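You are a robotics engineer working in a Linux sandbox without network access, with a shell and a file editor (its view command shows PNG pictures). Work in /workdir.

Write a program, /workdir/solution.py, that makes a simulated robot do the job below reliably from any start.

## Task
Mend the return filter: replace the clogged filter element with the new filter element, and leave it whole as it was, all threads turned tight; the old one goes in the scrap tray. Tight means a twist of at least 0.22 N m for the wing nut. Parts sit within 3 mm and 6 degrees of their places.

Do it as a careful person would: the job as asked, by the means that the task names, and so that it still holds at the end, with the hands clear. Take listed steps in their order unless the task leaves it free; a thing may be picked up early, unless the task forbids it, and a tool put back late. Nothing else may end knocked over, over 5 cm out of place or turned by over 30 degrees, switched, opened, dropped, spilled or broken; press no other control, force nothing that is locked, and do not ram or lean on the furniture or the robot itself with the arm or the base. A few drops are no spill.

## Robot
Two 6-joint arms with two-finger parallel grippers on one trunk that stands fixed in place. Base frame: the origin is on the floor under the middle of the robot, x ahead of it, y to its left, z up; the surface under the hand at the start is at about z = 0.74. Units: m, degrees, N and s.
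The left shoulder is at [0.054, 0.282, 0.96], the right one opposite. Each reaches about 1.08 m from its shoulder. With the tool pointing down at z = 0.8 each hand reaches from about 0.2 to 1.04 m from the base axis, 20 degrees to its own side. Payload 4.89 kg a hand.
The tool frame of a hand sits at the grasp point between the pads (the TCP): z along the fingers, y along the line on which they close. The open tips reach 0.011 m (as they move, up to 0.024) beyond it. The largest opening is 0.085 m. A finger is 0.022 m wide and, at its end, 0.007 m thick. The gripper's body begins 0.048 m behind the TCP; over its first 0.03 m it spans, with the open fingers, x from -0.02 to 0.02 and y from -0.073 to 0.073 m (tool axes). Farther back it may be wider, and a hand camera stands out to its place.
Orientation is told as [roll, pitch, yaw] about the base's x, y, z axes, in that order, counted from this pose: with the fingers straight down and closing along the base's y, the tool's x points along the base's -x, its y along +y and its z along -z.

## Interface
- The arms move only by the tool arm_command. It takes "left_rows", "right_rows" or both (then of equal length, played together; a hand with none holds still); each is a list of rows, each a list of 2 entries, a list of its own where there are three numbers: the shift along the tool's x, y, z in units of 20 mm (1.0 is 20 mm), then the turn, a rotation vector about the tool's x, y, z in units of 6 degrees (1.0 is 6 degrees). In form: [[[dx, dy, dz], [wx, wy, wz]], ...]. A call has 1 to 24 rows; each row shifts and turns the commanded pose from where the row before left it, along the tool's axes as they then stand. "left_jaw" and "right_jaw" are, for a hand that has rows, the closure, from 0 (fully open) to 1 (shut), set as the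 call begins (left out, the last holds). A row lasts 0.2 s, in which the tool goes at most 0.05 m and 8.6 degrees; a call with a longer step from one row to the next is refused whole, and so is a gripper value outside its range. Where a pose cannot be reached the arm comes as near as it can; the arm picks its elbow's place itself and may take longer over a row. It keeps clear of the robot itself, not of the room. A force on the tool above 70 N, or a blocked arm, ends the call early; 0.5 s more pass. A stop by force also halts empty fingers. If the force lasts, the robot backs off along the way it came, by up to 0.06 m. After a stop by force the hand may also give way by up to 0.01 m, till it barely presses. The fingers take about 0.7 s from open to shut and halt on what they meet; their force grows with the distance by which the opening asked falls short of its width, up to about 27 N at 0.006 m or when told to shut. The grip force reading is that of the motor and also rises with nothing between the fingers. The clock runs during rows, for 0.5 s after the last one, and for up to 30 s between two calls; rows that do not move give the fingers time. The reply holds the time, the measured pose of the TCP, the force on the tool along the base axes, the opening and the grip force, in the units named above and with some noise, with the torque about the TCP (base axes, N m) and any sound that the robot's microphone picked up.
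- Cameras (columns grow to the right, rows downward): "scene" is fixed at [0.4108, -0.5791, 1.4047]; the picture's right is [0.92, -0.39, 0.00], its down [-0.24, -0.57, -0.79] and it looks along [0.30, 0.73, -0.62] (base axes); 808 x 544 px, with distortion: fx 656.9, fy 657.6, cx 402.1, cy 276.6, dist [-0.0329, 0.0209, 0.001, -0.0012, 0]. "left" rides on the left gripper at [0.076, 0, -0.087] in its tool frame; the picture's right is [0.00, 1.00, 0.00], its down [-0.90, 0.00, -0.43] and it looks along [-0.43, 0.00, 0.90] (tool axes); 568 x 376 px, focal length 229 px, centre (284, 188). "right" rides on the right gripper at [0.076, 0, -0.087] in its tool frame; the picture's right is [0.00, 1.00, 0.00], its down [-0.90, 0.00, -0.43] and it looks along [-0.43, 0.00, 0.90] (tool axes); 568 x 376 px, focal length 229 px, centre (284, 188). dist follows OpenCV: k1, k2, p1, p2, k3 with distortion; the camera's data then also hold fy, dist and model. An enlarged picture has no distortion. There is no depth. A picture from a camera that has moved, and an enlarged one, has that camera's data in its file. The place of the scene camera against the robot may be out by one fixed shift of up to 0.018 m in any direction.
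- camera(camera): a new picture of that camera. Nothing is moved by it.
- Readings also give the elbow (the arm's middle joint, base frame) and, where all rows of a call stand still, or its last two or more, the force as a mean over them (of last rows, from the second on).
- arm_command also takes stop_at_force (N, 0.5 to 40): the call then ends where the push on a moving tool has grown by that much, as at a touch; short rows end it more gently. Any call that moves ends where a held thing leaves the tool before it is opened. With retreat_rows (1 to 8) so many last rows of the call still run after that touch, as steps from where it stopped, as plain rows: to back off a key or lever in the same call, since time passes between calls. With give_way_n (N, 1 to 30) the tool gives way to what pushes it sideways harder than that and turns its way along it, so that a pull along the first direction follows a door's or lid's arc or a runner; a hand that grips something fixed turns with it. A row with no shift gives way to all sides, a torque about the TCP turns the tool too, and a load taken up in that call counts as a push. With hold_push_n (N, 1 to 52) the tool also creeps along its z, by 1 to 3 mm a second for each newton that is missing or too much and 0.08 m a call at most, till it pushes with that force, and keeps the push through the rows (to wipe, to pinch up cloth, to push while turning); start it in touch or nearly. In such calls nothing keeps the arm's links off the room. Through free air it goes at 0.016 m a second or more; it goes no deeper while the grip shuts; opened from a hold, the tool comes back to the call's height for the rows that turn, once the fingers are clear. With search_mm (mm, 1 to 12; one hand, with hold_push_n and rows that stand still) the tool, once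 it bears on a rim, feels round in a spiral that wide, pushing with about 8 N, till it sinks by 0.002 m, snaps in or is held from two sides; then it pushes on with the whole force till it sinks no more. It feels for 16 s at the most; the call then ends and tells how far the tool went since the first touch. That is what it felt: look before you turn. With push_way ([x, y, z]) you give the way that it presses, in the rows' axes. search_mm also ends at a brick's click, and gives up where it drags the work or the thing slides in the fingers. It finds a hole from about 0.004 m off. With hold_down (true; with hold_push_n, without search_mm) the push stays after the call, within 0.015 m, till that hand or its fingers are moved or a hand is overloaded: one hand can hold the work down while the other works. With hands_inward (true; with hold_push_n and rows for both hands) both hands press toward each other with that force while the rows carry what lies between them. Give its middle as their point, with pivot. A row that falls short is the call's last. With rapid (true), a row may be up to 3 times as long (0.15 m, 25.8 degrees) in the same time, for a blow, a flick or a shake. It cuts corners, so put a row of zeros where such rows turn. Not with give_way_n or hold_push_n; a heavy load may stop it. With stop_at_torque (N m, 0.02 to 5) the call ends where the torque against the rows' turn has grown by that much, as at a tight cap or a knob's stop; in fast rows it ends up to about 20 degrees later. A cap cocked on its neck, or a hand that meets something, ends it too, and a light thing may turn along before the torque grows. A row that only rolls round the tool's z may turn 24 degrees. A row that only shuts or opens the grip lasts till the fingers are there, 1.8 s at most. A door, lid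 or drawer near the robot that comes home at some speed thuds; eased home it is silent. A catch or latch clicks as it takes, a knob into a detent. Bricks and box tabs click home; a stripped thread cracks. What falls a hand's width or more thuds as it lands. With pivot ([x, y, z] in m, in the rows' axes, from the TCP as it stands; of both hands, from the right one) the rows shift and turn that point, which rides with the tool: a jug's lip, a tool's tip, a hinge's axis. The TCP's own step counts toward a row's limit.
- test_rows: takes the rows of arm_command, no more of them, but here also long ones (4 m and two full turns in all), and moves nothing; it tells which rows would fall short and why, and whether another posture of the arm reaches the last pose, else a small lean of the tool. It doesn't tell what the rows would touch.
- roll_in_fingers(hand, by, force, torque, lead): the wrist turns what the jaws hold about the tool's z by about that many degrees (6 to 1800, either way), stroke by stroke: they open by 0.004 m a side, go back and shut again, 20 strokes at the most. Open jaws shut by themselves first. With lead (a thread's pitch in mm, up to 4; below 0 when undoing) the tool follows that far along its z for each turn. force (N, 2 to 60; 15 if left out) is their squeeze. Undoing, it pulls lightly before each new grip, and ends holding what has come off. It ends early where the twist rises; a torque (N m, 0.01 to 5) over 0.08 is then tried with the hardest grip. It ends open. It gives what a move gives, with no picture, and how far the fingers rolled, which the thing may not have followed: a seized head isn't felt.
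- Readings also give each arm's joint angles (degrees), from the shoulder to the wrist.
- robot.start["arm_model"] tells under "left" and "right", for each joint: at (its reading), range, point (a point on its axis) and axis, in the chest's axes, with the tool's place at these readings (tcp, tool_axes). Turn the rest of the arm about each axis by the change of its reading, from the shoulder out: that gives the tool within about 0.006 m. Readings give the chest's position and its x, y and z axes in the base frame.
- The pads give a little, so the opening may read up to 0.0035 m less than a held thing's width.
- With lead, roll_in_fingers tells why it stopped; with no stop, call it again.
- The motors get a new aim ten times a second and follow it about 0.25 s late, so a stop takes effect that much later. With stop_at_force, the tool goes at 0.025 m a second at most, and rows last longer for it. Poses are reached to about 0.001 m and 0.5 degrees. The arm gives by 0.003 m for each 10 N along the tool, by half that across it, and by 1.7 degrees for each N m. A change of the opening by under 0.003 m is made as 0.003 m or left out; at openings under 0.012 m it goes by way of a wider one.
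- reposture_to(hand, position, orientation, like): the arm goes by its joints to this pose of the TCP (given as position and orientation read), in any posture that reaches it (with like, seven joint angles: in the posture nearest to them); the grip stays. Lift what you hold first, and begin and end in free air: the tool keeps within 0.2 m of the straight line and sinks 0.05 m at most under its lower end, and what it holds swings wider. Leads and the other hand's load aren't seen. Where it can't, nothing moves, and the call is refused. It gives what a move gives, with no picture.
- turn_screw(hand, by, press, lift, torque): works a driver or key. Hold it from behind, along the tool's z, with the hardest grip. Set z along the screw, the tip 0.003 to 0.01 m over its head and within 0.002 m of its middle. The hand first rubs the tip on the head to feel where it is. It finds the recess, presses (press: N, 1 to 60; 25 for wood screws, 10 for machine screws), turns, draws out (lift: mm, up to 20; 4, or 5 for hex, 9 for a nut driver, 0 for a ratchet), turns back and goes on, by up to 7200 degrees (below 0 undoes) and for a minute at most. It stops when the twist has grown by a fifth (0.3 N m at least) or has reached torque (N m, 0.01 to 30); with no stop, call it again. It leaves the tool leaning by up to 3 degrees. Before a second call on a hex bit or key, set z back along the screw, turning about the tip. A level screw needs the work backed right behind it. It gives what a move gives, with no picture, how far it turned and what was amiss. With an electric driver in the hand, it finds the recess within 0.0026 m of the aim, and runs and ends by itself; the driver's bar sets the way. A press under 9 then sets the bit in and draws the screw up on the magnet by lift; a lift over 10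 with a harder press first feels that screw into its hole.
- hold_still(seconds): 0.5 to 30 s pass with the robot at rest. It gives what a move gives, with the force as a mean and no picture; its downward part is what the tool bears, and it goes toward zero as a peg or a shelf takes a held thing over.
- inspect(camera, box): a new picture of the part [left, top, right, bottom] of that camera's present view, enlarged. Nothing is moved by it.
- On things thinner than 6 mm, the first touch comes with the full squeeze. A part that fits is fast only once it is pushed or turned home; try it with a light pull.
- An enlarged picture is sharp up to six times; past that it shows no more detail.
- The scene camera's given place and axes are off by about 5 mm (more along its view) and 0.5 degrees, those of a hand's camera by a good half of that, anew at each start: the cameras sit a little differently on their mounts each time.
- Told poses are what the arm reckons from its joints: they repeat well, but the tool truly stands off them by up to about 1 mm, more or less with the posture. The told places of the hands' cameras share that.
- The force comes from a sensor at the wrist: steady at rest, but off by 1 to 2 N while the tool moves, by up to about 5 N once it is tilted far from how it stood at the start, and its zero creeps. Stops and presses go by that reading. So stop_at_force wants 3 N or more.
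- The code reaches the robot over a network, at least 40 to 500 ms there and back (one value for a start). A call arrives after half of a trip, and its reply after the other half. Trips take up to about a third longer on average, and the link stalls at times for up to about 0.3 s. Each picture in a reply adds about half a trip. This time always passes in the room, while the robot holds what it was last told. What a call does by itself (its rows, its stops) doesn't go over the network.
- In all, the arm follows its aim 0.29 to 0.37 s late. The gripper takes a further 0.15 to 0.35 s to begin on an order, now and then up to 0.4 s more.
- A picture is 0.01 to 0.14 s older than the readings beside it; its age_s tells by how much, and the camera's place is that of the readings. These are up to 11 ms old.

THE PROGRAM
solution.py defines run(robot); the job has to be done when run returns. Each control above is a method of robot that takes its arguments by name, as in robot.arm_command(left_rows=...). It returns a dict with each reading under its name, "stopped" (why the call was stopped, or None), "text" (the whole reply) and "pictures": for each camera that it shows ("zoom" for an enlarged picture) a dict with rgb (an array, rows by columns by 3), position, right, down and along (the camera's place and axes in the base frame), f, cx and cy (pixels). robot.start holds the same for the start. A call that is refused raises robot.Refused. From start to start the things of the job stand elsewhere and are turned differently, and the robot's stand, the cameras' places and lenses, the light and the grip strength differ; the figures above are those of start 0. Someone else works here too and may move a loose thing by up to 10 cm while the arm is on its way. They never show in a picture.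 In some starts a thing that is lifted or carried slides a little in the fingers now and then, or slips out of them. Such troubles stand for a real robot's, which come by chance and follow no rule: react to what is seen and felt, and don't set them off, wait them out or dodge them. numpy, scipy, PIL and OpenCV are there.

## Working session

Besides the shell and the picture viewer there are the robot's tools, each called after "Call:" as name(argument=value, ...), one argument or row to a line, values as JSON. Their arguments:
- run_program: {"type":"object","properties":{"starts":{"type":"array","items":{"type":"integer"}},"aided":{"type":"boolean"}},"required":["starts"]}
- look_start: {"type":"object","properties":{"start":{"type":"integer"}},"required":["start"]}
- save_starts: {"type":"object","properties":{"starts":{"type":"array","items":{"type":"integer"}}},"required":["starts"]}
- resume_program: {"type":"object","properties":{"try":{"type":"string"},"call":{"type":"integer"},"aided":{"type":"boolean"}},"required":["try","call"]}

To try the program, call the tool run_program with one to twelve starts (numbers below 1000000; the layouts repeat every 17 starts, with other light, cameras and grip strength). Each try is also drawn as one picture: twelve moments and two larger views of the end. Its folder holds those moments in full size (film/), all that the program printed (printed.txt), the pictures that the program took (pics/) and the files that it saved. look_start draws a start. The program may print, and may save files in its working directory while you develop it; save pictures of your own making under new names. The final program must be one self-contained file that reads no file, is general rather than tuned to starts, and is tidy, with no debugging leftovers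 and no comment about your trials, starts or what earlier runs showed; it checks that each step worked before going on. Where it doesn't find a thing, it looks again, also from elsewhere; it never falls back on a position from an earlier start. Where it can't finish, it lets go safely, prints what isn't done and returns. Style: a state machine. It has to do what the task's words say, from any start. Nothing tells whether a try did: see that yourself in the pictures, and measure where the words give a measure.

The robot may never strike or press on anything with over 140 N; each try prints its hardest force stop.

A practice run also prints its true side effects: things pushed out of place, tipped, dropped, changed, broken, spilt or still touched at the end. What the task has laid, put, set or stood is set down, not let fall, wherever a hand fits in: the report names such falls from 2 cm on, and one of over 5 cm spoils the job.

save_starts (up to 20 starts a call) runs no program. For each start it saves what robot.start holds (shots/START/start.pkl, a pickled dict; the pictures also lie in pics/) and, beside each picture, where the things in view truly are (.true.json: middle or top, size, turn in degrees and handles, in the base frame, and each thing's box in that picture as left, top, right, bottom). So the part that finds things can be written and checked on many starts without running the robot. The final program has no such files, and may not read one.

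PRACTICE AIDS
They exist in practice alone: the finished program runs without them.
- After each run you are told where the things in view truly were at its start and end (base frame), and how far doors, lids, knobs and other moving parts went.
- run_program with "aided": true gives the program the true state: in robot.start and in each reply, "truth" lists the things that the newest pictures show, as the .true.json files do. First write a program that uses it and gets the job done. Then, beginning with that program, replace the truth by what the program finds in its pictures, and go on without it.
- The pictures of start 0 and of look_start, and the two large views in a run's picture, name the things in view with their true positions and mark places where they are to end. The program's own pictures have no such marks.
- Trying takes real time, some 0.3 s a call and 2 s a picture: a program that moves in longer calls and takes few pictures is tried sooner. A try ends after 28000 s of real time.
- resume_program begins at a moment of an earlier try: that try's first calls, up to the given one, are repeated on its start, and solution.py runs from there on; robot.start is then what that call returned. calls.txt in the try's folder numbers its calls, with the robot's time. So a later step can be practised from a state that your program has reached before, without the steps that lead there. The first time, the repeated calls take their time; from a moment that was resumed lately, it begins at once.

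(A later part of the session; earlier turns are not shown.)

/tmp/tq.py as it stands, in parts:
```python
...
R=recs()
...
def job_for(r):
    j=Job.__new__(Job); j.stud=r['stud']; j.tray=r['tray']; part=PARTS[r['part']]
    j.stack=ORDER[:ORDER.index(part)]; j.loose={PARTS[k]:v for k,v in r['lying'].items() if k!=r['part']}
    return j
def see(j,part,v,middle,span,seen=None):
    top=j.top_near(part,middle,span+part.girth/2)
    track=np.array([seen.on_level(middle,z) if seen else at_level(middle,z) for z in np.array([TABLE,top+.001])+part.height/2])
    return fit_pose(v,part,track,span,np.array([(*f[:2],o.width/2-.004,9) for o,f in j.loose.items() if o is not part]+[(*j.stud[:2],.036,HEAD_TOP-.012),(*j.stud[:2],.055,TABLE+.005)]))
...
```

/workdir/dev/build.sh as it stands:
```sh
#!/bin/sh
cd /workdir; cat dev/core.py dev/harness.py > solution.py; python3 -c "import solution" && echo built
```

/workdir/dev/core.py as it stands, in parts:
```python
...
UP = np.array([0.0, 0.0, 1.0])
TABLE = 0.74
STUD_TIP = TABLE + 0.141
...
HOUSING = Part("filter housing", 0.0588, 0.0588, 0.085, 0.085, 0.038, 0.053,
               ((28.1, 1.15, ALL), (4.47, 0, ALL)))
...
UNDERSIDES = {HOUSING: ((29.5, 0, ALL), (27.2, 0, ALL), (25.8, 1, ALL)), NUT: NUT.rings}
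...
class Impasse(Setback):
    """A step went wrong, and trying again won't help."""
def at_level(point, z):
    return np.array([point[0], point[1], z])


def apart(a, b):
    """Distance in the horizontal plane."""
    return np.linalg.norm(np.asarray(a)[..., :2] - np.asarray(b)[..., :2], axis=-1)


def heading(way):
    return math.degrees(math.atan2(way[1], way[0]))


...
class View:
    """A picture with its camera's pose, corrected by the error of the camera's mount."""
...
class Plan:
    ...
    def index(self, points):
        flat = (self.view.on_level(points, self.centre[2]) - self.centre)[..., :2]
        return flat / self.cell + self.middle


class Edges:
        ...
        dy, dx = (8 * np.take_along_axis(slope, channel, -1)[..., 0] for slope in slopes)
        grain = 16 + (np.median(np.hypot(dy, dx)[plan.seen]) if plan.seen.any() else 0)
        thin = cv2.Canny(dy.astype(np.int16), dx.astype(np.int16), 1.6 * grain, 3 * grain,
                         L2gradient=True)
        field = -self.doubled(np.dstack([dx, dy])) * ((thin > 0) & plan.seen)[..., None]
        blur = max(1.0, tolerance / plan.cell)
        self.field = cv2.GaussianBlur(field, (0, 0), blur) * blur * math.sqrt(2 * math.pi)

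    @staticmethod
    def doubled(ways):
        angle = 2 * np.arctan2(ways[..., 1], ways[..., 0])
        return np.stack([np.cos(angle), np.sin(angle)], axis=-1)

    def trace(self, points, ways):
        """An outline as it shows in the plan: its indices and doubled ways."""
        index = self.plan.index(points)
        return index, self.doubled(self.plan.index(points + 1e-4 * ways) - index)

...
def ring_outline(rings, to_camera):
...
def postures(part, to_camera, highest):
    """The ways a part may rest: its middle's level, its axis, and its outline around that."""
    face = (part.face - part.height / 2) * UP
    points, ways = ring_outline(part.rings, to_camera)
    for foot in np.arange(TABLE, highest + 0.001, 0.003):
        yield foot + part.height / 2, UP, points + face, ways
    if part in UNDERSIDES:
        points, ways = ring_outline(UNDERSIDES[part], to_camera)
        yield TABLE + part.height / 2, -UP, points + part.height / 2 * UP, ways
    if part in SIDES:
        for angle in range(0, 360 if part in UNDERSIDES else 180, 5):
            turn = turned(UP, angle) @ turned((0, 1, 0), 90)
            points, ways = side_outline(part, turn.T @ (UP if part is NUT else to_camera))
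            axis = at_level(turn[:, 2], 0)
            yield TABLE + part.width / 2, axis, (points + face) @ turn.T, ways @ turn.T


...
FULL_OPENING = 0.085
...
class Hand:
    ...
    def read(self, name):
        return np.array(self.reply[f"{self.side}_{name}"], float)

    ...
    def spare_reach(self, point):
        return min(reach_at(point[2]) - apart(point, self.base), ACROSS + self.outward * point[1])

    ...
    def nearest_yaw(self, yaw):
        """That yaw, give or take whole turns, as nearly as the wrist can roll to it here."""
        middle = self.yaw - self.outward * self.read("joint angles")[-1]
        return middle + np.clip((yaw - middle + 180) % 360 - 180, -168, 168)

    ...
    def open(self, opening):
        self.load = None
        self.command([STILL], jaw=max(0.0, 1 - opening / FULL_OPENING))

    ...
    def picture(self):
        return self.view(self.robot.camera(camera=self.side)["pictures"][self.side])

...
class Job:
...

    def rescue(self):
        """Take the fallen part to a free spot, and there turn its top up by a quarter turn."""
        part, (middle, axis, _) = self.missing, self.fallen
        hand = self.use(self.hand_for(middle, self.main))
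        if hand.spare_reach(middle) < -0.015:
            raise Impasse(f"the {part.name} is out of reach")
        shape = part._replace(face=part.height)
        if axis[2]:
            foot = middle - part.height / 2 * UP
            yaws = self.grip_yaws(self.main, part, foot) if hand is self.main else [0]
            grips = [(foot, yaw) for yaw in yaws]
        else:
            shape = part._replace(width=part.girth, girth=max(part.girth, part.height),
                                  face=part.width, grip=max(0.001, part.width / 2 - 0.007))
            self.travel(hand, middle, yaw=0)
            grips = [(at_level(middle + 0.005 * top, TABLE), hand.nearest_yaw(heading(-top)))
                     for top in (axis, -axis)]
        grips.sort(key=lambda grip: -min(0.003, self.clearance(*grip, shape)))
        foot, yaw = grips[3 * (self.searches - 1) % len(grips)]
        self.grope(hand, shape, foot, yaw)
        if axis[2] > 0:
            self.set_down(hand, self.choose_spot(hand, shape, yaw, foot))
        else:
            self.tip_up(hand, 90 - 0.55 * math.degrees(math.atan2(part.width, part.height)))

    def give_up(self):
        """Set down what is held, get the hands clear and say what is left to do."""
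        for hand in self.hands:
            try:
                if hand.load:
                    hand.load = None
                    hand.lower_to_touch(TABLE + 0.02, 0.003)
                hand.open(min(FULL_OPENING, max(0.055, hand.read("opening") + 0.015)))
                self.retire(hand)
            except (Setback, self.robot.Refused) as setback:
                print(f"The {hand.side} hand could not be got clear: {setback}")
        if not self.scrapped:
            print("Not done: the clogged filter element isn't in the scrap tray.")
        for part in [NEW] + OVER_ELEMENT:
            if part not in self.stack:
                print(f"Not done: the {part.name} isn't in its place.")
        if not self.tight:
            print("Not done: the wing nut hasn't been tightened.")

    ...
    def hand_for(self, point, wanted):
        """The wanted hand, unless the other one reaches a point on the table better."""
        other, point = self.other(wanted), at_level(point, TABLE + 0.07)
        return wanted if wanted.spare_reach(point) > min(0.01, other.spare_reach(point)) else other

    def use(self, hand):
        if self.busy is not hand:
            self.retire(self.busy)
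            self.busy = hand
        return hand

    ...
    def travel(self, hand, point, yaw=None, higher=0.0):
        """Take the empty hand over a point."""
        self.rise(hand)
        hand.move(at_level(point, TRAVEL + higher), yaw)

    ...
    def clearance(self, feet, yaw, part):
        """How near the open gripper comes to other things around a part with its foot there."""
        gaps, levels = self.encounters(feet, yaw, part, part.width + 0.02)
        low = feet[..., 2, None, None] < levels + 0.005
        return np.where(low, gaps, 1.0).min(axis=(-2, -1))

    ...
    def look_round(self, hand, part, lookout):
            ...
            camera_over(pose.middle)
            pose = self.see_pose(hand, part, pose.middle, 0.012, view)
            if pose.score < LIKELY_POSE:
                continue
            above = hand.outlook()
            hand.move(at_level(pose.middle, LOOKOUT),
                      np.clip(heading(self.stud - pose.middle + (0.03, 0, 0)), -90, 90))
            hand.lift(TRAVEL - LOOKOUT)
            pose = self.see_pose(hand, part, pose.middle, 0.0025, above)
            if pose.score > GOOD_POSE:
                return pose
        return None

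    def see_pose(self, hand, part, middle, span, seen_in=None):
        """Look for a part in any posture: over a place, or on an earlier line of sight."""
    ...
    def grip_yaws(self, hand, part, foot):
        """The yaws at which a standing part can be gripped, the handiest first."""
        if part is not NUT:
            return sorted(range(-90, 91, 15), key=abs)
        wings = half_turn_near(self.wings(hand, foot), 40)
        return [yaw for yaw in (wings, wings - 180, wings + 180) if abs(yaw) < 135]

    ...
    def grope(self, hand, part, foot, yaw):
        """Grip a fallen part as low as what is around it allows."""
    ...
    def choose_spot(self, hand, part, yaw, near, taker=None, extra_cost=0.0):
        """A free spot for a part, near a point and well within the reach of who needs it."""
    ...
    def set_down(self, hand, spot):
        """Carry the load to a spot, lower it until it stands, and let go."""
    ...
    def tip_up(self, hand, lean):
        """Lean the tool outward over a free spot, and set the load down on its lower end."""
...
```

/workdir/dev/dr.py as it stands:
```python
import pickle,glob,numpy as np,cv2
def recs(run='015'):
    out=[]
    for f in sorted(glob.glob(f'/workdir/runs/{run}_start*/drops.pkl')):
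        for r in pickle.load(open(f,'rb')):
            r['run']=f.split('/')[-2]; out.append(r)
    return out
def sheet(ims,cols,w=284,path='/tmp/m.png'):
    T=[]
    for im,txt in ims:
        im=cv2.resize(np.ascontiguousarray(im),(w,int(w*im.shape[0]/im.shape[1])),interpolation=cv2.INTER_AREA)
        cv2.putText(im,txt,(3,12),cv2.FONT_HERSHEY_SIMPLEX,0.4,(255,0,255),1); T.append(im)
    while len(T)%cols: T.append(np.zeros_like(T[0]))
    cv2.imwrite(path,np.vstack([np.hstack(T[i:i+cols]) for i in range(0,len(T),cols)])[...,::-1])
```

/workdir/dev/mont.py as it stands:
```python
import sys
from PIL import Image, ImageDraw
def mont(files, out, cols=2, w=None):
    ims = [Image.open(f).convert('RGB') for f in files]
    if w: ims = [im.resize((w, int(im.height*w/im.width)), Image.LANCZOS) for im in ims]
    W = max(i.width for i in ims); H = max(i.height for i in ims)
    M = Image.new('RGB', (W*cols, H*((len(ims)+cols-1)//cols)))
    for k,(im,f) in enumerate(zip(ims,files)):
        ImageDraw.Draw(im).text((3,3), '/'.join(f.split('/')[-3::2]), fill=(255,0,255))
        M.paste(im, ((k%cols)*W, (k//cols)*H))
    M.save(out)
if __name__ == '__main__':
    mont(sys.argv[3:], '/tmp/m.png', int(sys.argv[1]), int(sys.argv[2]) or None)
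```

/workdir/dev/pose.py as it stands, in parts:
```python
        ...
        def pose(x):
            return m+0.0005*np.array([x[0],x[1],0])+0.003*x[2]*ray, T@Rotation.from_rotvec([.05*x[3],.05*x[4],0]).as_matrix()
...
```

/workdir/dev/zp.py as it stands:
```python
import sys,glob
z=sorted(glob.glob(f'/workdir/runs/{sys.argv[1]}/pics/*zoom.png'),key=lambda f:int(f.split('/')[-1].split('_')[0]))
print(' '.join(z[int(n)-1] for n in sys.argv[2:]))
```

```bash
cd /workdir && n=$(grep -n "DROP wing" runs/018_start0/log.txt | head -1 | cut -d: -f1); sed -n "$n,\$p" runs/018_start0/log.txt | grep -E "POSE|>>|!!|_force|ft_jaw=1" | cut -c1-200 | head -50
```

```text
!! DROP wing nut [ 0.6581 -0.0197  0.8647]
118 t=172 l n1 d=[0 0 0] w=[0 0 0] ft_jaw=1.00 p=[0.6424, -0.0528, 0.8332] o=[0.2, -0.1, 90.0] F=[0.3, -0.2, 0.0] Tz=0.0 op=0.0 g=22.1  
!! SETBACK carry the wing nut slipped out
>> recover
>> search
>> look_round left wing nut
      POSE ing nut z23 span=0.05 score=0.89 m=[ 0.6832 -0.0803  0.7485] ax=[ 0.98 -0.17  0.  ] 1.3s T e=[ 1  0 -1] tilt 90 yaw 78.0
      POSE ing nut z24 span=0.012 score=0.88 m=[ 0.6835 -0.0802  0.7485] ax=[ 0.98 -0.17  0.  ] 0.6s T e=[ 1  0 -1] tilt 90 yaw 78.0
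      POSE ing nut z25 span=0.0025 score=0.70 m=[ 0.6835 -0.0778  0.7485] ax=[ 0.98 -0.17  0.  ] 0.4s T e=[ 1  2 -1] tilt 90 yaw 78.0
>> rescue
>> grope left wing nut
136 t=203 l n24 d=[ 0.   0.  70.7] w=[0. 0. 0.] _force=4.00 p=[0.6785, -0.0768, 0.8331] o=[-0.1, -0.1, -9.8] F=[0.4, -0.5, 0.3] Tz=0.0 op=0.0619 g=0.2  
137 t=207 l n23 d=[ 0.   0.  67.8] w=[0. 0. 0.] _force=4.00 p=[0.6783, -0.077, 0.7867] o=[-0.1, -0.1, -9.8] F=[-0.6, -0.4, 0.3] Tz=0.0 op=0.0619 g=0.1 STOP stopped in row 18 (left hand): the force on 
138 t=209 l n8 d=[ 0.   0.  22.8] w=[0. 0. 0.] _force=4.00 p=[0.6783, -0.0774, 0.764] o=[-0.1, -0.1, -9.8] F=[0.1, -0.7, 0.6] Tz=0.01 op=0.0619 g=0.0  
139 t=212 l n1 d=[0 0 0] w=[0 0 0] ft_jaw=1.00 p=[0.6798, -0.0768, 0.7712] o=[0.2, -0.7, -9.7] F=[-0.2, 2.1, 13.2] Tz=0.01 op=0.0167 g=27.0  
!! SETBACK grope the fingers didn't close on the wing nut
>> recover
>> search
>> look_round left wing nut
      POSE ing nut z26 span=0.05 score=0.68 m=[ 0.6753 -0.0941  0.7495] ax=[0. 0. 1.] 1.2s T e=[ 1 -1  0] tilt 0 yaw -1.0
      POSE ing nut z27 span=0.05 score=0.40 m=[0.9115 0.2712 0.7485] ax=[ 0.91 -0.42  0.  ] 1.0s T e=[237 364  -1] tilt 0 yaw -1.0
      POSE ing nut z28 span=0.012 score=0.71 m=[ 0.6754 -0.0942  0.7495] ax=[0. 0. 1.] 0.6s T e=[ 1 -1  0] tilt 0 yaw -1.0
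      POSE ing nut z29 span=0.0025 score=0.63 m=[ 0.6755 -0.0938  0.7495] ax=[0. 0. 1.] 0.5s T e=[ 1 -1  0] tilt 0 yaw -1.0
>> rescue
>> grope left wing nut
159 t=242 l n24 d=[ 0.  0. 71.] w=[0. 0. 0.] _force=4.00 p=[0.6754, -0.0939, 0.8257] o=[-0.1, -0.1, -1.0] F=[-0.4, -0.3, 0.3] Tz=0.0 op=0.0367 g=0.1  
160 t=246 l n20 d=[ 0.   0.  59.1] w=[0. 0. 0.] _force=4.00 p=[0.6753, -0.0937, 0.7915] o=[-0.1, -0.1, -1.0] F=[0.2, 0.5, 0.8] Tz=0.0 op=0.0367 g=0.1 STOP stopped in row 14 (left hand): the force on t
161 t=247 l n9 d=[ 0.   0.  24.1] w=[0. 0. 0.] _force=4.00 p=[0.6752, -0.0937, 0.7915] o=[-0.1, -0.1, -1.0] F=[0.0, 0.4, 0.7] Tz=0.0 op=0.0367 g=0.0 STOP stopped in row 3 (left hand): the force on the
163 t=250 l n1 d=[0 0 0] w=[0 0 0] ft_jaw=1.00 p=[0.6754, -0.0937, 0.7936] o=[-0.1, -0.1, -1.0] F=[0.3, 0.1, -0.3] Tz=-0.02 op=0.0 g=22.0  
!! SETBACK grope the fingers didn't close on the wing nut
>> recover
>> search
>> look_round left wing nut
      POSE ing nut z31 span=0.05 score=0.69 m=[ 0.6746 -0.0939  0.7495] ax=[0. 0. 1.] 1.2s T e=[ 1 -1  0] tilt 0 yaw -1.0
      POSE ing nut z32 span=0.05 score=0.39 m=[0.877  0.3371 0.7485] ax=[ 0.82 -0.57  0.  ] 1.2s T e=[203 430  -1] tilt 0 yaw -1.0
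      POSE ing nut z33 span=0.012 score=0.71 m=[ 0.675  -0.094   0.7495] ax=[0. 0. 1.] 0.6s T e=[ 1 -1  0] tilt 0 yaw -1.0
      POSE ing nut z34 span=0.0025 score=0.62 m=[ 0.6751 -0.0935  0.7495] ax=[0. 0. 1.] 0.4s T e=[ 1 -1  0] tilt 0 yaw -1.0
>> rescue
>> grope left wing nut
182 t=280 l n24 d=[ 0.   0.  70.8] w=[0. 0. 0.] _force=4.00 p=[0.6755, -0.0932, 0.8251] o=[-0.1, -0.1, -1.0] F=[0.0, -0.2, -0.2] Tz=0.0 op=0.0371 g=0.0  
183 t=285 l n20 d=[ 0.  0. 59.] w=[0. 0. 0.] _force=4.00 p=[0.6754, -0.0935, 0.7652] o=[-0.1, -0.1, -1.0] F=[0.4, -0.5, 0.2] Tz=0.01 op=0.0371 g=0.1  
184 t=286 l n1 d=[0 0 0] w=[0 0 0] ft_jaw=1.00 p=[0.6753, -0.0935, 0.7651] o=[-0.1, -0.1, -1.0] F=[0.2, -0.6, 0.0] Tz=0.01 op=0.0167 g=26.9  
>> choose_spot left wing nut
>> set_down left
>> carry left
191 t=296 l n15 d=[ 0.   0.  26.9] w=[0. 0. 0.] _force=4.00 p=[0.6202, -0.0896, 0.7653] o=[-0.1, -0.1, -1.0] F=[0.5, -0.3, 0.2] Tz=0.01 op=0.0167 g=26.3 STOP stopped in row 15 (left hand): the force o
>> search
>> look_round left wing nut
      POSE ing nut z36 span=0.05 score=0.68 m=[ 0.6198 -0.0905  0.7495] ax=[0. 0. 1.] 1.1s T e=[ 1 -1  1] tilt 0 yaw -1.0
      POSE ing nut z37 span=0.012 score=0.68 m=[ 0.6203 -0.0905  0.7495] ax=[0. 0. 1.] 0.5s T e=[ 1 -1  0] tilt 0 yaw -1.0
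```

```bash
cd /workdir && python3 - <<'EOF'
p='dev/core.py'; s=open(p).read()
def rep(a,b,n=1):
    global s
    assert s.count(a)==n,(a,s.count(a))
    s=s.replace(a,b)
i=s.index('    def rescue(self):'); j=s.index('    def give_up(self):')
s=s[:i]+'''    def rescue(self):
        """Take the fallen part to a free spot, and there turn its top up by a quarter turn."""
        part, middle = self.missing, self.fallen.middle
        hand = self.use(self.hand_for(middle, self.main))
        if hand.spare_reach(middle) < -0.015:
            raise Impasse(f"the {part.name} is out of reach")
        grips = sorted(self.rescue_grips(hand, part, self.fallen),
                       key=lambda grip: -min(0.003, self.clearance(*grip[:3])))
        foot, yaw, shape, tips_up = grips[5 * (self.searches - 1) % len(grips)]
        self.grope(hand, shape, foot, yaw)
        if tips_up:
            self.tip_up(hand, 90 - 0.55 * math.degrees(math.atan2(part.width, part.height)))
        else:
            crosswise = 20 * np.maximum(0, 0.02 - self.clearance(self.spots, yaw + 90, shape))
            self.set_down(hand, self.choose_spot(hand, shape, yaw, foot, extra_cost=crosswise))

'''+s[j:]
rep('''    @staticmethod
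    def grasp(hand, part, foot):''','''    def rescue_grips(self, hand, part, pose):
        """The ways to grip a fallen part.

        Each is given as its foot, the yaw, its shape as it then sits in the fingers, and
        whether it is to be tipped up.
        """
        middle, axis, _ = pose
        if axis[2]:
            foot = middle - part.height / 2 * UP
            if part is HOUSING and apart(foot, self.stud) < 0.02:
                foot = at_level(self.stud, foot[2])
            yaws = self.grip_yaws(hand, part, foot) if hand is self.main else [0]
            return [(foot, yaw, part._replace(face=part.height), axis[2] < 0) for yaw in yaws]
        self.travel(hand, middle, yaw=0)
        lying = part._replace(girth=max(part.girth, part.height), face=part.width,
                              grip=max(0.001, part.width / 2 - 0.007))
        holds = ((axis, part.girth, True), (np.cross(UP, axis), part.height, False))
        return [(at_level(middle + 0.005 * way, TABLE), hand.nearest_yaw(heading(-way)),
                 lying._replace(width=width), tips_up)
                for line, width, tips_up in holds for way in (line, -line)
                if width < FULL_OPENING - 0.02]

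    @staticmethod
    def grasp(hand, part, foot):''')
rep('''    if part in UNDERSIDES:
        points, ways = ring_outline(UNDERSIDES[part], to_camera)
''','''    if part is HOUSING and highest > STUD_TIP:   # it may hang askew on the stud's tip
        for turn in (turned(way, tilt) for way in circle(16) for tilt in (6, 11, 16)):
            yield STUD_TIP - part.height / 2, turn[:, 2], (points + face) @ turn.T, ways @ turn.T
    if part in UNDERSIDES:
        points, ways = ring_outline(UNDERSIDES[part], to_camera)
''')
open(p,'w').write(s)
EOF
python3 /tmp/tq.py > /tmp/tq2.txt; diff <(sed 's/ [0-9.]*s / /' /tmp/tq1.txt) <(sed 's/ [0-9.]*s / /' /tmp/tq2.txt); grep -n "POSE housing z39" runs/018_start7/log.txt; grep -n "^>>\|^!!" runs/018_start2/log.txt | head -40 | tail -22; python3 dev/zp.py 018_start7 38 39
```

```text
53c53
<  37 housing  tilt  15 z0.841 d0.008 0.24 0.25 e=[ -5   4 -25] az=1 
---
>  37 housing  tilt  15 z0.841 d0.008 0.57 0.38 e=[-3  2 -2] az=1 
260:      POSE housing z39 span=0.0025 score=0.42 m=[0.7674 0.1499 0.8395] ax=[0. 0. 1.] 5.2s T e=[-11   6  -1] tilt 16 yaw -87.0
251:>> search
252:>> look_round left wing nut
271:>> rescue
274:>> grope left wing nut
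281:>> choose_spot left wing nut
282:>> set_down left
283:>> carry left
289:>> search
290:>> look_round left wing nut
309:>> strip
311:>> choose_spot left sealing collar
319:>> grasp left sealing collar
326:>> set_down left
327:>> carry left
336:>> strip
338:>> choose_spot left filter housing
346:>> grasp left filter housing
353:>> set_down left
354:>> carry left
356:!! DROP filter housing [0.8352 0.0397 0.8277]
360:!! SETBACK carry the filter housing slipped out
361:>> recover
/workdir/runs/018_start7/pics/217_zoom.png /workdir/runs/018_start7/pics/221_zoom.png
```

```bash
cd /workdir && cat > /tmp/t37.py <<'EOF'
import sys; sys.path.insert(0,'/workdir/dev'); sys.path.insert(0,'/tmp')
from tq import *
r=R[37]; t=r['truth']; print(t, r['stud'])
V=[View(p['picture'],p['mount']) for p in r['pics'] if p['kind']=='close']; part=HOUSING
c=np.array(t['centre']); j=job_for(r)
a=see(j,part,V[0],c+(.003,-.002,0),.012); b=see(j,part,V[1],a.middle,.0025,V[0]); b2=see(j,part,V[1],a.middle,.008,V[0])
print(a,b,b2,sep='\n')
for k,v in enumerate(V): cv2.imwrite(f'/tmp/v{k}.png',v.picture['rgb'][...,::-1])
EOF
python3 /tmp/t37.py; python3 dev/mont.py 2 500 /tmp/v0.png /tmp/v1.png runs/018_start7/pics/217_zoom.png runs/018_start7/pics/221_zoom.png; sed -n 275,282p runs/018_start2/log.txt | cut -c1-250; grep -n -B12 "held thing left" runs/018_start2/log.txt | cut -c1-250 | head -30
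```

```text
{'name': 'filter housing', 'centre': [0.831, 0.096, 0.841], 'size': [0.059, 0.059, 0.085], 'yaw': -87.0, 'tilt': 15, 'foot_top_z': [0.789, 0.893]} [0.8359278  0.08972866 0.881     ]
Pose(middle=array([0.82673277, 0.09922532, 0.8385    ]), axis=array([-0.07301944,  0.17628453,  0.98162718]), score=np.float32(0.57092094))
Pose(middle=array([0.8281219, 0.0981083, 0.8385   ]), axis=array([-0.07301944,  0.17628453,  0.98162718]), score=np.float32(0.3814947))
Pose(middle=array([0.83255048, 0.09931609, 0.8385    ]), axis=array([-0.13492233,  0.13492233,  0.98162718]), score=np.float32(0.5167817))
185 t=292 l n1 d=[0 0 0] w=[0 0 0] ft_jaw=0.56 p=[0.5585, -0.0508, 0.9286] o=[0.2, 0.2, 16.7] F=[0.3, 0.2, 1.2] Tz=0.02 op=0.0372 g=0.0  
186 t=294 l n1 d=[-0.3  0.9  0.3] w=[ 0.   0.  -4.6] p=[0.558, -0.0497, 0.9285] o=[0.2, 0.2, 21.3] F=[0.0, -0.4, -0.6] Tz=0.02 op=0.0372 g=0.0  
187 t=295 l n4 d=[ -0.1  -0.1 134.7] w=[ 0.2 -0.2  0.3] p=[0.5581, -0.0498, 0.7933] o=[0.0, 0.0, 21.3] F=[0.1, 0.2, -0.1] Tz=0.01 op=0.0372 g=0.1  
188 t=298 l n9 d=[ 0.   0.  25.9] w=[0. 0. 0.] _force=4.00 p=[0.5581, -0.0499, 0.7672] o=[0.0, 0.0, 20.8] F=[-0.2, 0.2, 0.1] Tz=0.02 op=0.0372 g=0.2  
189 t=299 l n1 d=[0 0 0] w=[0 0 0] ft_jaw=1.00 p=[0.5581, -0.0499, 0.7672] o=[0.0, 0.0, 20.8] F=[-0.3, 0.1, -0.1] Tz=0.02 op=0.0167 g=28.5  
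190 t=301 l n4 d=[  0.   0. -12.] w=[0. 0. 0.] p=[0.5583, -0.0498, 0.7794] o=[0.0, 0.0, 20.8] F=[0.6, 0.0, -1.1] Tz=-0.01 op=0.0167 g=28.9  
>> choose_spot left wing nut
>> set_down left
233-      POSE ing nut z43 span=0.012 score=0.81 m=[ 0.5758 -0.044   0.7485] ax=[0.97 0.26 0.  ] 0.6s T e=[ 0 -1 -1] tilt 90 yaw -76.0
234-160 t=255 l n3 d=[75.4  6.8  0.1] w=[  0.    0.  -16.2] p=[0.5754, -0.0443, 1.0449] o=[0.0, 0.2, 16.4] F=[0.3, -0.3, 0.5] Tz=0.01 op=0.0369 g=0.0  
235-161 t=256 l n4 d=[  0.   0. 117.] w=[0. 0. 0.] p=[0.5754, -0.0447, 0.9282] o=[0.0, 0.2, 16.3] F=[0.9, -0.5, -0.2] Tz=0.01 op=0.0369 g=0.0  
236-162 inspect z44 [239, 117, 334, 180]
237-      POSE ing nut z44 span=0.0025 score=0.74 m=[ 0.5762 -0.043   0.7485] ax=[0.94 0.34 0.  ] 0.4s T e=[ 0  0 -1] tilt 90 yaw -76.0
238->> rescue
239-163 t=258 l n3 d=[-1.   1.3  0.1] w=[ 0.   0.  16.2] p=[0.5759, -0.0429, 0.9282] o=[-0.1, 0.1, 0.1] F=[0.1, 0.6, 0.0] Tz=0.0 op=0.0369 g=0.0  
240->> grope left wing nut
241-164 t=260 l n1 d=[0 0 0] w=[0 0 0] ft_jaw=0.27 p=[0.576, -0.0428, 0.9282] o=[-0.1, 0.2, 0.2] F=[0.2, 0.8, -0.1] Tz=0.0 op=0.0619 g=0.0  
242-165 t=262 l n8 d=[-0.   3.6  0.1] w=[  0.   0. 160.] p=[0.581, -0.0415, 0.9282] o=[-0.3, -0.1, -159.9] F=[-0.5, 0.0, 0.1] Tz=0.0 op=0.0619 g=0.1  
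243-166 t=264 l n4 d=[  0.   -0.1 138.7] w=[0. 0. 0.] p=[0.5804, -0.0412, 0.7897] o=[-0.3, -0.1, -159.8] F=[0.3, 0.2, 0.2] Tz=0.02 op=0.0619 g=0.0  
244-167 t=266 l n9 d=[ 0.   0.  25.7] w=[0. 0. 0.] _force=4.00 p=[0.5812, -0.0415, 0.7632] o=[-0.3, -0.1, -159.8] F=[0.3, 0.0, -0.3] Tz=0.01 op=0.0619 g=0.0  
245:168 t=268 l n1 d=[0 0 0] w=[0 0 0] ft_jaw=1.00 p=[0.5809, -0.0412, 0.7642] o=[0.0, -0.1, -159.8] F=[0.4, 0.1, 0.5] Tz=0.0 op=0.0053 g=1.6 STOP stopped in row 1 (left hand): the held thing left the tool; the commanded pose is now the  
246:!! SETBACK grope the left arm was stopped in row 1 (left hand): the held thing left the tool; the commanded pose is now the measured one
```

View /tmp/m.png

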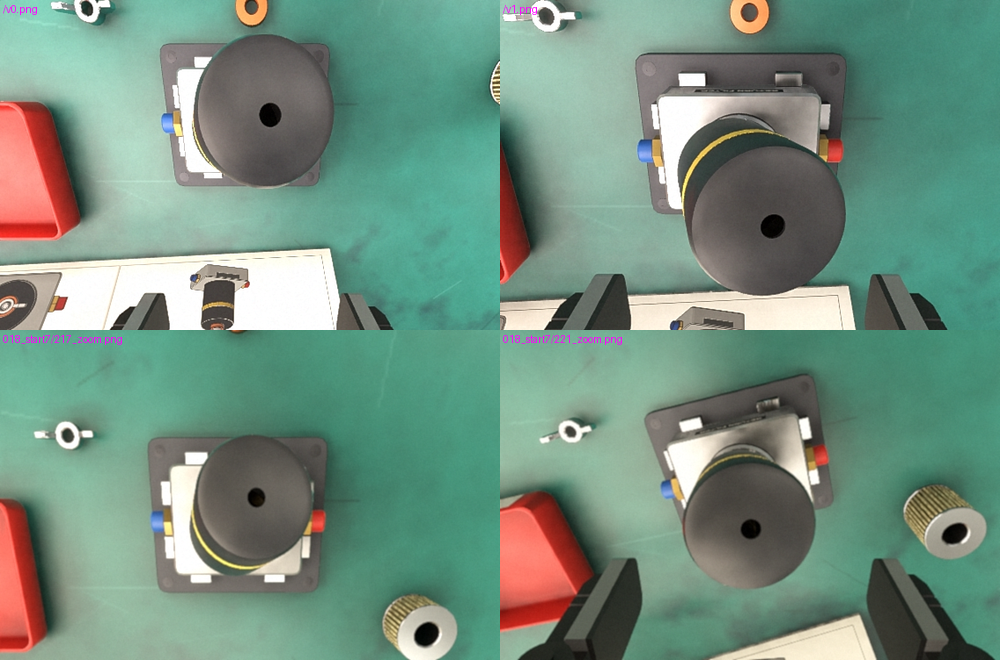

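```bash
cd /workdir && python3 - <<'EOF'
p='dev/core.py'; s=open(p).read()
def rep(a,b,n=1):
    global s
    assert s.count(a)==n,(a,s.count(a))
    s=s.replace(a,b)
rep('''        for turn in (turned(way, tilt) for way in circle(16) for tilt in (6, 11, 16)):
            yield STUD_TIP - part.height / 2, turn[:, 2], (points + face) @ turn.T, ways @ turn.T
''','''        level = STUD_TIP + 0.0025 - part.height / 2
        for turn in (turned(way, tilt) for way in circle(24) for tilt in (8, 15)):
            yield level, turn[:, 2], (points + face) @ turn.T, ways @ turn.T
''')
rep("pose = self.see_pose(hand, part, pose.middle, 0.0025, above)","pose = self.see_pose(hand, part, pose.middle, max(0.0025, part.height / 12), above)")
open(p,'w').write(s)
EOF
sed -i 's/b=see(j,part,V\[1\],a.middle,.0025,V\[0\])/b=see(j,part,V[1],a.middle,max(.0025,part.height\/12),V[0])/' /tmp/tq.py
python3 /tmp/tq.py > /tmp/tq2.txt; diff <(sed 's/ [0-9.]*s / /' /tmp/tq1.txt) <(sed 's/ [0-9.]*s / /' /tmp/tq2.txt); python3 /tmp/t37.py; awk 'length>100{print FILENAME": "FNR}' dev/core.py; grep -n "DROP" runs/018_start7/log.txt runs/018_start3/log.txt runs/018_start2/log.txt; grep -A5 "DROP" runs/018_start7/log.txt runs/018_start3/log.txt runs/018_start2/log.txt | grep "ft_jaw=1" | cut -c1-80
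```

```text
53c53
<  37 housing  tilt  15 z0.841 d0.008 0.24 0.25 e=[ -5   4 -25] az=1 
---
>  37 housing  tilt  15 z0.841 d0.008 0.69 0.75 e=[0 0 0] az=1 
{'name': 'filter housing', 'centre': [0.831, 0.096, 0.841], 'size': [0.059, 0.059, 0.085], 'yaw': -87.0, 'tilt': 15, 'foot_top_z': [0.789, 0.893]} [0.8359278  0.08972866 0.881     ]
Pose(middle=array([0.82900345, 0.09648035, 0.841     ]), axis=array([-0.12940952,  0.22414387,  0.96592583]), score=np.float32(0.68530166))
Pose(middle=array([0.83061301, 0.09575679, 0.841     ]), axis=array([-0.12940952,  0.22414387,  0.96592583]), score=np.float32(0.7466011))
Pose(middle=array([0.83061301, 0.09575679, 0.841     ]), axis=array([-0.12940952,  0.22414387,  0.96592583]), score=np.float32(0.7466011))
runs/018_start7/log.txt:223:!! DROP filter housing [0.7786 0.152  0.9184]
runs/018_start3/log.txt:371:!! DROP clogged filter element [ 0.7107 -0.081   0.7532]
runs/018_start3/log.txt:418:!! DROP clogged filter element [ 0.7272 -0.0866  0.7773]
runs/018_start3/log.txt:506:!! DROP new filter element [0.8269 0.1524 0.8811]
runs/018_start2/log.txt:165:!! DROP wing nut [ 0.7838 -0.0046  0.8649]
runs/018_start2/log.txt:356:!! DROP filter housing [0.8352 0.0397 0.8277]
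runs/018_start2/log.txt:441:!! DROP element spring [0.8321 0.0416 0.897 ]
runs/018_start7/log.txt-164 t=290 l n1 d=[0 0 0] w=[0 0 0] ft_jaw=1.00 p=[0.7642
runs/018_start3/log.txt-349 t=521 l n1 d=[0 0 0] w=[0 0 0] ft_jaw=1.00 p=[0.8314
runs/018_start2/log.txt-123 t=180 l n1 d=[0 0 0] w=[0 0 0] ft_jaw=1.00 p=[0.7528
runs/018_start2/log.txt-241 t=365 l n1 d=[0 0 0] w=[0 0 0] ft_jaw=1.00 p=[0.8348
runs/018_start2/log.txt-294 t=464 l n1 d=[0 0 0] w=[0 0 0] ft_jaw=1.00 p=[0.8174
```

```bash
cd /workdir && cat dev/core.py dev/harness.py dev/drop.py > solution.py && python3 -c "import solution" && echo ok
```

```text
ok
```

Call:
run_program(
  starts=[2,3,7,4,6,9,11,14,15],
  aided=true,
)

```text
start 2: the program ran to its end; ended at 576 s after 392 calls; force stops 0; side effects: none; picture: runs/019_start2/film.png
truly, at the start (base frame, m): new filter element middle [0.833, 0.162, 0.762], turned -88.0 degrees; filter housing middle [0.835, 0.04, 0.82], turned -90.0 degrees; sealing collar middle [0.835, 0.04, 0.866], turned -90.0 degrees; wing nut middle [0.835, 0.04, 0.879], turned -90.0 degrees; filter scrap top [0.875, -0.185, 0.744], turned -90.0 degrees
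truly, at the end (base frame, m): new filter element middle [0.833, 0.162, 0.762], turned -88.0 degrees; bypass disc middle [0.835, 0.04, 0.833], turned -90.0 degrees; magnet ring middle [0.835, 0.04, 0.841], turned -90.0 degrees; filter housing middle [0.721, 0.12, 0.783], turned -90.0 degrees; sealing collar middle [0.71, 0.039, 0.743], turned -90.0 degrees; wing nut middle [0.734, -0.044, 0.749], turned 99.0 degrees; clogged filter element middle [0.835, 0.04, 0.807], turned -90.0 degrees; filter scrap top [0.875, -0.185, 0.744], turned -90.0 degrees
UNDO: the wing nut slipped out
STRIP: the filter housing slipped out
STRIP: the element spring slipped out
SEARCH: the element spring is nowhere to be seen
Not done: the clogged filter element isn't in the scrap tray.
Not done: the new filter element isn't in its place.
Not done: the element spring isn't in its place.
Not done: the filter housing isn't in its place.
Not done: the sealing collar isn't in its place.
Not done: the wing nut isn't in its place.
Not done: the wing nut hasn't been tightened.

start 3: the program ran to its end; ended at 1033 s after 701 calls; force stops 0; side effects: none; picture: runs/019_start3/film.png
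truly, at the start (base frame, m): new filter element middle [0.802, 0.306, 0.762], turned -41.0 degrees; filter housing middle [0.835, 0.09, 0.82], turned -90.0 degrees; sealing collar middle [0.835, 0.09, 0.866], turned -90.0 degrees; wing nut middle [0.835, 0.09, 0.879], turned -90.0 degrees; filter scrap top [0.875, -0.135, 0.744], turned -90.0 degrees
truly, at the end (base frame, m): new filter element middle [0.836, 0.09, 0.807], turned -42.0 degrees; bypass disc middle [0.836, 0.09, 0.833], turned -90.0 degrees; magnet ring middle [0.836, 0.09, 0.841], turned -74.0 degrees; element spring middle [0.836, 0.09, 0.851], turned -90.0 degrees; filter housing middle [0.835, 0.09, 0.82], turned -90.0 degrees; sealing collar middle [0.835, 0.09, 0.866], turned -90.0 degrees; wing nut middle [0.835, 0.09, 0.879], turned 100.0 degrees; clogged filter element middle [0.87, -0.135, 0.766], turned -175.0 degrees; filter scrap top [0.875, -0.135, 0.744], turned -90.0 degrees
STRIP: the element spring slipped out
STRIP: the magnet ring slipped out
SCRAP: the clogged filter element slipped out
The filter is mended, and the clogged element is in the scrap tray.

start 7: the program ran to its end; ended at 585 s after 334 calls; force stops 0; side effects: none; picture: runs/019_start7/film.png
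truly, at the start (base frame, m): new filter element middle [0.864, 0.283, 0.762], turned 127.0 degrees; filter housing middle [0.785, 0.14, 0.82], turned -90.0 degrees; sealing collar middle [0.785, 0.14, 0.866], turned -90.0 degrees; wing nut middle [0.785, 0.14, 0.879], turned -90.0 degrees; filter scrap top [0.825, -0.085, 0.744], turned -90.0 degrees
truly, at the end (base frame, m): new filter element middle [0.864, 0.283, 0.762], turned 127.0 degrees; filter housing middle [0.785, 0.14, 0.82], turned -90.0 degrees; sealing collar middle [0.711, 0.142, 0.743], turned -89.0 degrees; wing nut middle [0.731, 0.021, 0.749], turned 90.0 degrees; filter scrap top [0.825, -0.085, 0.744], turned -90.0 degrees
STRIP: the sealing collar slipped out
RESCUE: the fingers didn't close on the sealing collar
RESCUE: the fingers didn't close on the sealing collar
RESCUE: the fingers didn't close on the sealing collar
RESCUE: the fingers didn't close on the sealing collar
RESCUE: the fingers didn't close on the sealing collar
RESCUE: the fingers didn't close on the sealing collar
SEARCH: the sealing collar can't be gripped where it is
Not done: the clogged filter element isn't in the scrap tray.
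Not done: the new filter element isn't in its place.
Not done: the sealing collar isn't in its place.
Not done: the wing nut isn't in its place.
Not done: the wing nut hasn't been tightened.

start 4: the program ran to its end; ended at 801 s after 599 calls; force stops 0; side effects: none; picture: runs/019_start4/film.png
truly, at the start (base frame, m): new filter element middle [0.927, 0.269, 0.762], turned -126.0 degrees; filter housing middle [0.835, 0.09, 0.82], turned -90.0 degrees; sealing collar middle [0.835, 0.09, 0.866], turned -90.0 degrees; wing nut middle [0.835, 0.09, 0.879], turned -90.0 degrees; filter scrap top [0.875, -0.135, 0.744], turned -90.0 degrees
truly, at the end (base frame, m): new filter element middle [0.835, 0.089, 0.807], turned -127.0 degrees; bypass disc middle [0.836, 0.09, 0.833], turned -90.0 degrees; magnet ring middle [0.835, 0.09, 0.841], turned -90.0 degrees; element spring middle [0.835, 0.09, 0.851], turned 90.0 degrees; filter housing middle [0.836, 0.09, 0.82], turned -90.0 degrees; sealing collar middle [0.835, 0.09, 0.866], turned -93.0 degrees; wing nut middle [0.835, 0.09, 0.879], turned -152.0 degrees; clogged filter element middle [0.87, -0.135, 0.766], turned -89.0 degrees; filter scrap top [0.875, -0.135, 0.744], turned -90.0 degrees
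STRIP: the element spring slipped out
STRIP: the magnet ring slipped out
SCRAP: the clogged filter element slipped out
The filter is mended, and the clogged element is in the scrap tray.

start 6: the program ran to its end; ended at 999 s after 610 calls; force stops 0; side effects: none; picture: runs/019_start6/film.png
truly, at the start (base frame, m): new filter element middle [0.67, 0.345, 0.762], turned 1.0 degrees; filter housing middle [0.685, 0.09, 0.82], turned -90.0 degrees; sealing collar middle [0.685, 0.09, 0.866], turned -90.0 degrees; wing nut middle [0.685, 0.09, 0.879], turned -90.0 degrees; filter scrap top [0.725, -0.135, 0.744], turned -90.0 degrees; scrap tray middle [0.725, -0.135, 0.757], turned -90.0 degrees; filter head middle [0.685, 0.09, 0.814], turned -90.0 degrees
truly, at the end (base frame, m): filter housing middle [0.685, 0.09, 0.82], turned -99.0 degrees; sealing collar middle [0.685, 0.09, 0.866], turned 61.0 degrees; wing nut middle [0.685, 0.09, 0.879], turned -109.0 degrees; clogged filter element middle [0.725, -0.135, 0.766], turned -91.0 degrees; filter scrap top [0.725, -0.135, 0.744], turned -90.0 degrees
STRIP: the filter housing slipped out
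STRIP: the filter housing slipped out
BUILD: the sealing collar slipped out
The filter is mended, and the clogged element is in the scrap tray.

start 9: the program ran to its end; ended at 848 s after 508 calls; force stops 0; side effects: none; picture: runs/019_start9/film.png
truly, at the start (base frame, m): new filter element middle [0.787, 0.287, 0.762], turned -25.0 degrees; filter housing middle [0.785, -0.01, 0.82], turned -90.0 degrees; sealing collar middle [0.785, -0.01, 0.866], turned -90.0 degrees; wing nut middle [0.785, -0.01, 0.879], turned -90.0 degrees; filter scrap top [0.825, -0.235, 0.744], turned -90.0 degrees; scrap tray middle [0.825, -0.235, 0.757], turned -90.0 degrees
truly, at the end (base frame, m): new filter element middle [0.842, 0.327, 0.762], turned -30.0 degrees; bypass disc middle [0.61, 0.03, 0.744], turned -90.0 degrees; magnet ring middle [0.67, -0.091, 0.744], turned -90.0 degrees; element spring middle [0.671, 0.059, 0.746], turned -89.0 degrees; filter housing middle [0.567, 0.185, 0.783], turned 26.0 degrees; sealing collar middle [0.66, -0.01, 0.743], turned -90.0 degrees; wing nut middle [0.73, -0.13, 0.749], turned 92.0 degrees; clogged filter element middle [0.825, -0.235, 0.766], turned -98.0 degrees; filter scrap top [0.825, -0.236, 0.744], turned -90.0 degrees
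STRIP: the filter housing slipped out
SCRAP: the clogged filter element slipped out
BUILD: the new filter element is no longer where it was
SEARCH: the new filter element is nowhere to be seen
Not done: the new filter element isn't in its place.
Not done: the bypass disc isn't in its place.
Not done: the magnet ring isn't in its place.
Not done: the element spring isn't in its place.
Not done: the filter housing isn't in its place.
Not done: the sealing collar isn't in its place.
Not done: the wing nut isn't in its place.
Not done: the wing nut hasn't been tightened.

start 11: the program ran to its end; ended at 955 s after 496 calls; force stops 0; side effects: filter spring on the floor; picture: runs/019_start11/film.png
truly, at the start (base frame, m): new filter element middle [0.916, 0.309, 0.762], turned -144.0 degrees; filter housing middle [0.835, 0.14, 0.82], turned -90.0 degrees; sealing collar middle [0.835, 0.14, 0.866], turned -90.0 degrees; wing nut middle [0.835, 0.14, 0.879], turned -90.0 degrees; filter scrap top [0.875, -0.085, 0.744], turned -90.0 degrees
truly, at the end (base frame, m): new filter element middle [0.916, 0.309, 0.762], turned -144.0 degrees; bypass disc middle [0.835, 0.139, 0.833], turned -90.0 degrees; magnet ring middle [0.835, 0.139, 0.841], turned -90.0 degrees; filter housing middle [0.715, 0.39, 0.783], turned -85.0 degrees; sealing collar middle [0.71, 0.14, 0.743], turned -90.0 degrees; wing nut middle [0.78, 0.021, 0.749], turned 90.0 degrees; clogged filter element middle [0.835, 0.14, 0.807], turned -90.0 degrees; filter scrap top [0.893, -0.095, 0.744], turned -90.0 degrees
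STRIP: the filter housing slipped out
STRIP: the element spring slipped out
RESCUE: the fingers didn't close on the element spring
RESCUE: the fingers didn't close on the element spring
RESCUE: the fingers didn't close on the element spring
RESCUE: the fingers didn't close on the element spring
RESCUE: the fingers didn't close on the element spring
RESCUE: the fingers didn't close on the element spring
SEARCH: the element spring can't be gripped where it is
Not done: the clogged filter element isn't in the scrap tray.
Not done: the new filter element isn't in its place.
Not done: the element spring isn't in its place.
Not done: the filter housing isn't in its place.
Not done: the sealing collar isn't in its place.
Not done: the wing nut isn't in its place.
Not done: the wing nut hasn't been tightened.

start 14: the program ran to its end; ended at 507 s after 286 calls; force stops 0; side effects: filter bowl on the floor; picture: runs/019_start14/film.png
truly, at the start (base frame, m): new filter element middle [0.776, 0.222, 0.762], turned 66.0 degrees; filter housing middle [0.835, 0.09, 0.82], turned -90.0 degrees; sealing collar middle [0.835, 0.09, 0.866], turned -90.0 degrees; wing nut middle [0.835, 0.09, 0.879], turned -90.0 degrees; filter scrap top [0.875, -0.135, 0.744], turned -90.0 degrees; filter head middle [0.835, 0.09, 0.814], turned -90.0 degrees
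truly, at the end (base frame, m): new filter element middle [0.776, 0.222, 0.762], turned 66.0 degrees; bypass disc middle [0.835, 0.09, 0.833], turned -90.0 degrees; magnet ring middle [0.835, 0.09, 0.841], turned -90.0 degrees; element spring middle [0.835, 0.09, 0.851], turned -90.0 degrees; sealing collar middle [0.709, 0.089, 0.743], turned -90.0 degrees; wing nut middle [0.759, -0.02, 0.749], turned -89.0 degrees; clogged filter element middle [0.835, 0.09, 0.807], turned -90.0 degrees; filter scrap top [0.875, -0.135, 0.744], turned -90.0 degrees
STRIP: the filter housing slipped out
SEARCH: the filter housing is nowhere to be seen
Not done: the clogged filter element isn't in the scrap tray.
Not done: the new filter element isn't in its place.
Not done: the filter housing isn't in its place.
Not done: the sealing collar isn't in its place.
Not done: the wing nut isn't in its place.
Not done: the wing nut hasn't been tightened.

start 15: the program ran to its end; ended at 1911 s after 1214 calls; force stops 0; side effects: none; picture: runs/019_start15/film.png
truly, at the start (base frame, m): new filter element middle [0.869, 0.311, 0.762], turned 1.0 degrees; filter housing middle [0.885, 0.09, 0.82], turned -90.0 degrees; sealing collar middle [0.885, 0.09, 0.866], turned -90.0 degrees; wing nut middle [0.885, 0.09, 0.879], turned -90.0 degrees; filter scrap top [0.925, -0.135, 0.744], turned -90.0 degrees
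truly, at the end (base frame, m): new filter element middle [0.885, 0.089, 0.807], turned 3.0 degrees; bypass disc middle [0.885, 0.089, 0.833], turned -90.0 degrees; magnet ring middle [0.884, 0.09, 0.841], turned -91.0 degrees; element spring middle [0.885, 0.09, 0.851], turned -91.0 degrees; filter housing middle [0.761, 0.022, 0.783], turned -73.0 degrees; sealing collar middle [0.76, 0.09, 0.743], turned -88.0 degrees; wing nut middle [0.788, 0.191, 0.749], turned -90.0 degrees; clogged filter element middle [0.917, -0.135, 0.766], turned -85.0 degrees; filter scrap top [0.925, -0.135, 0.744], turned -90.0 degrees
UNDO: the wing nut slipped out
STRIP: the filter housing slipped out
SCRAP: the clogged filter element slipped out
BUILD: the housing doesn't go over the element
BUILD: the housing doesn't go over the element
BUILD: the housing doesn't go over the element
BUILD: the housing doesn't go over the element
BUILD: the housing doesn't go over the element
BUILD: the housing doesn't go over the element
BUILD: the housing doesn't go over the element
BUILD: the housing doesn't go over the element
BUILD: the housing doesn't go over the element
BUILD: the housing doesn't go over the element
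BUILD: the housing doesn't go over the element
BUILD: the housing doesn't go over the element
BUILD: the housing doesn't go over the element
BUILD: the housing doesn't go over the element
BUILD: the housing doesn't go over the element
BUILD: the housing doesn't go over the element
BUILD: the housing doesn't go over the element
BUILD: the left arm was stopped in row 2 (left hand): the held thing left the tool; the commanded pose is now the measured one
RECOVER: too much has gone wrong
Not done: the filter housing isn't in its place.
Not done: the sealing collar isn't in its place.
Not done: the wing nut isn't in its place.
Not done: the wing nut hasn't been tightened.
```

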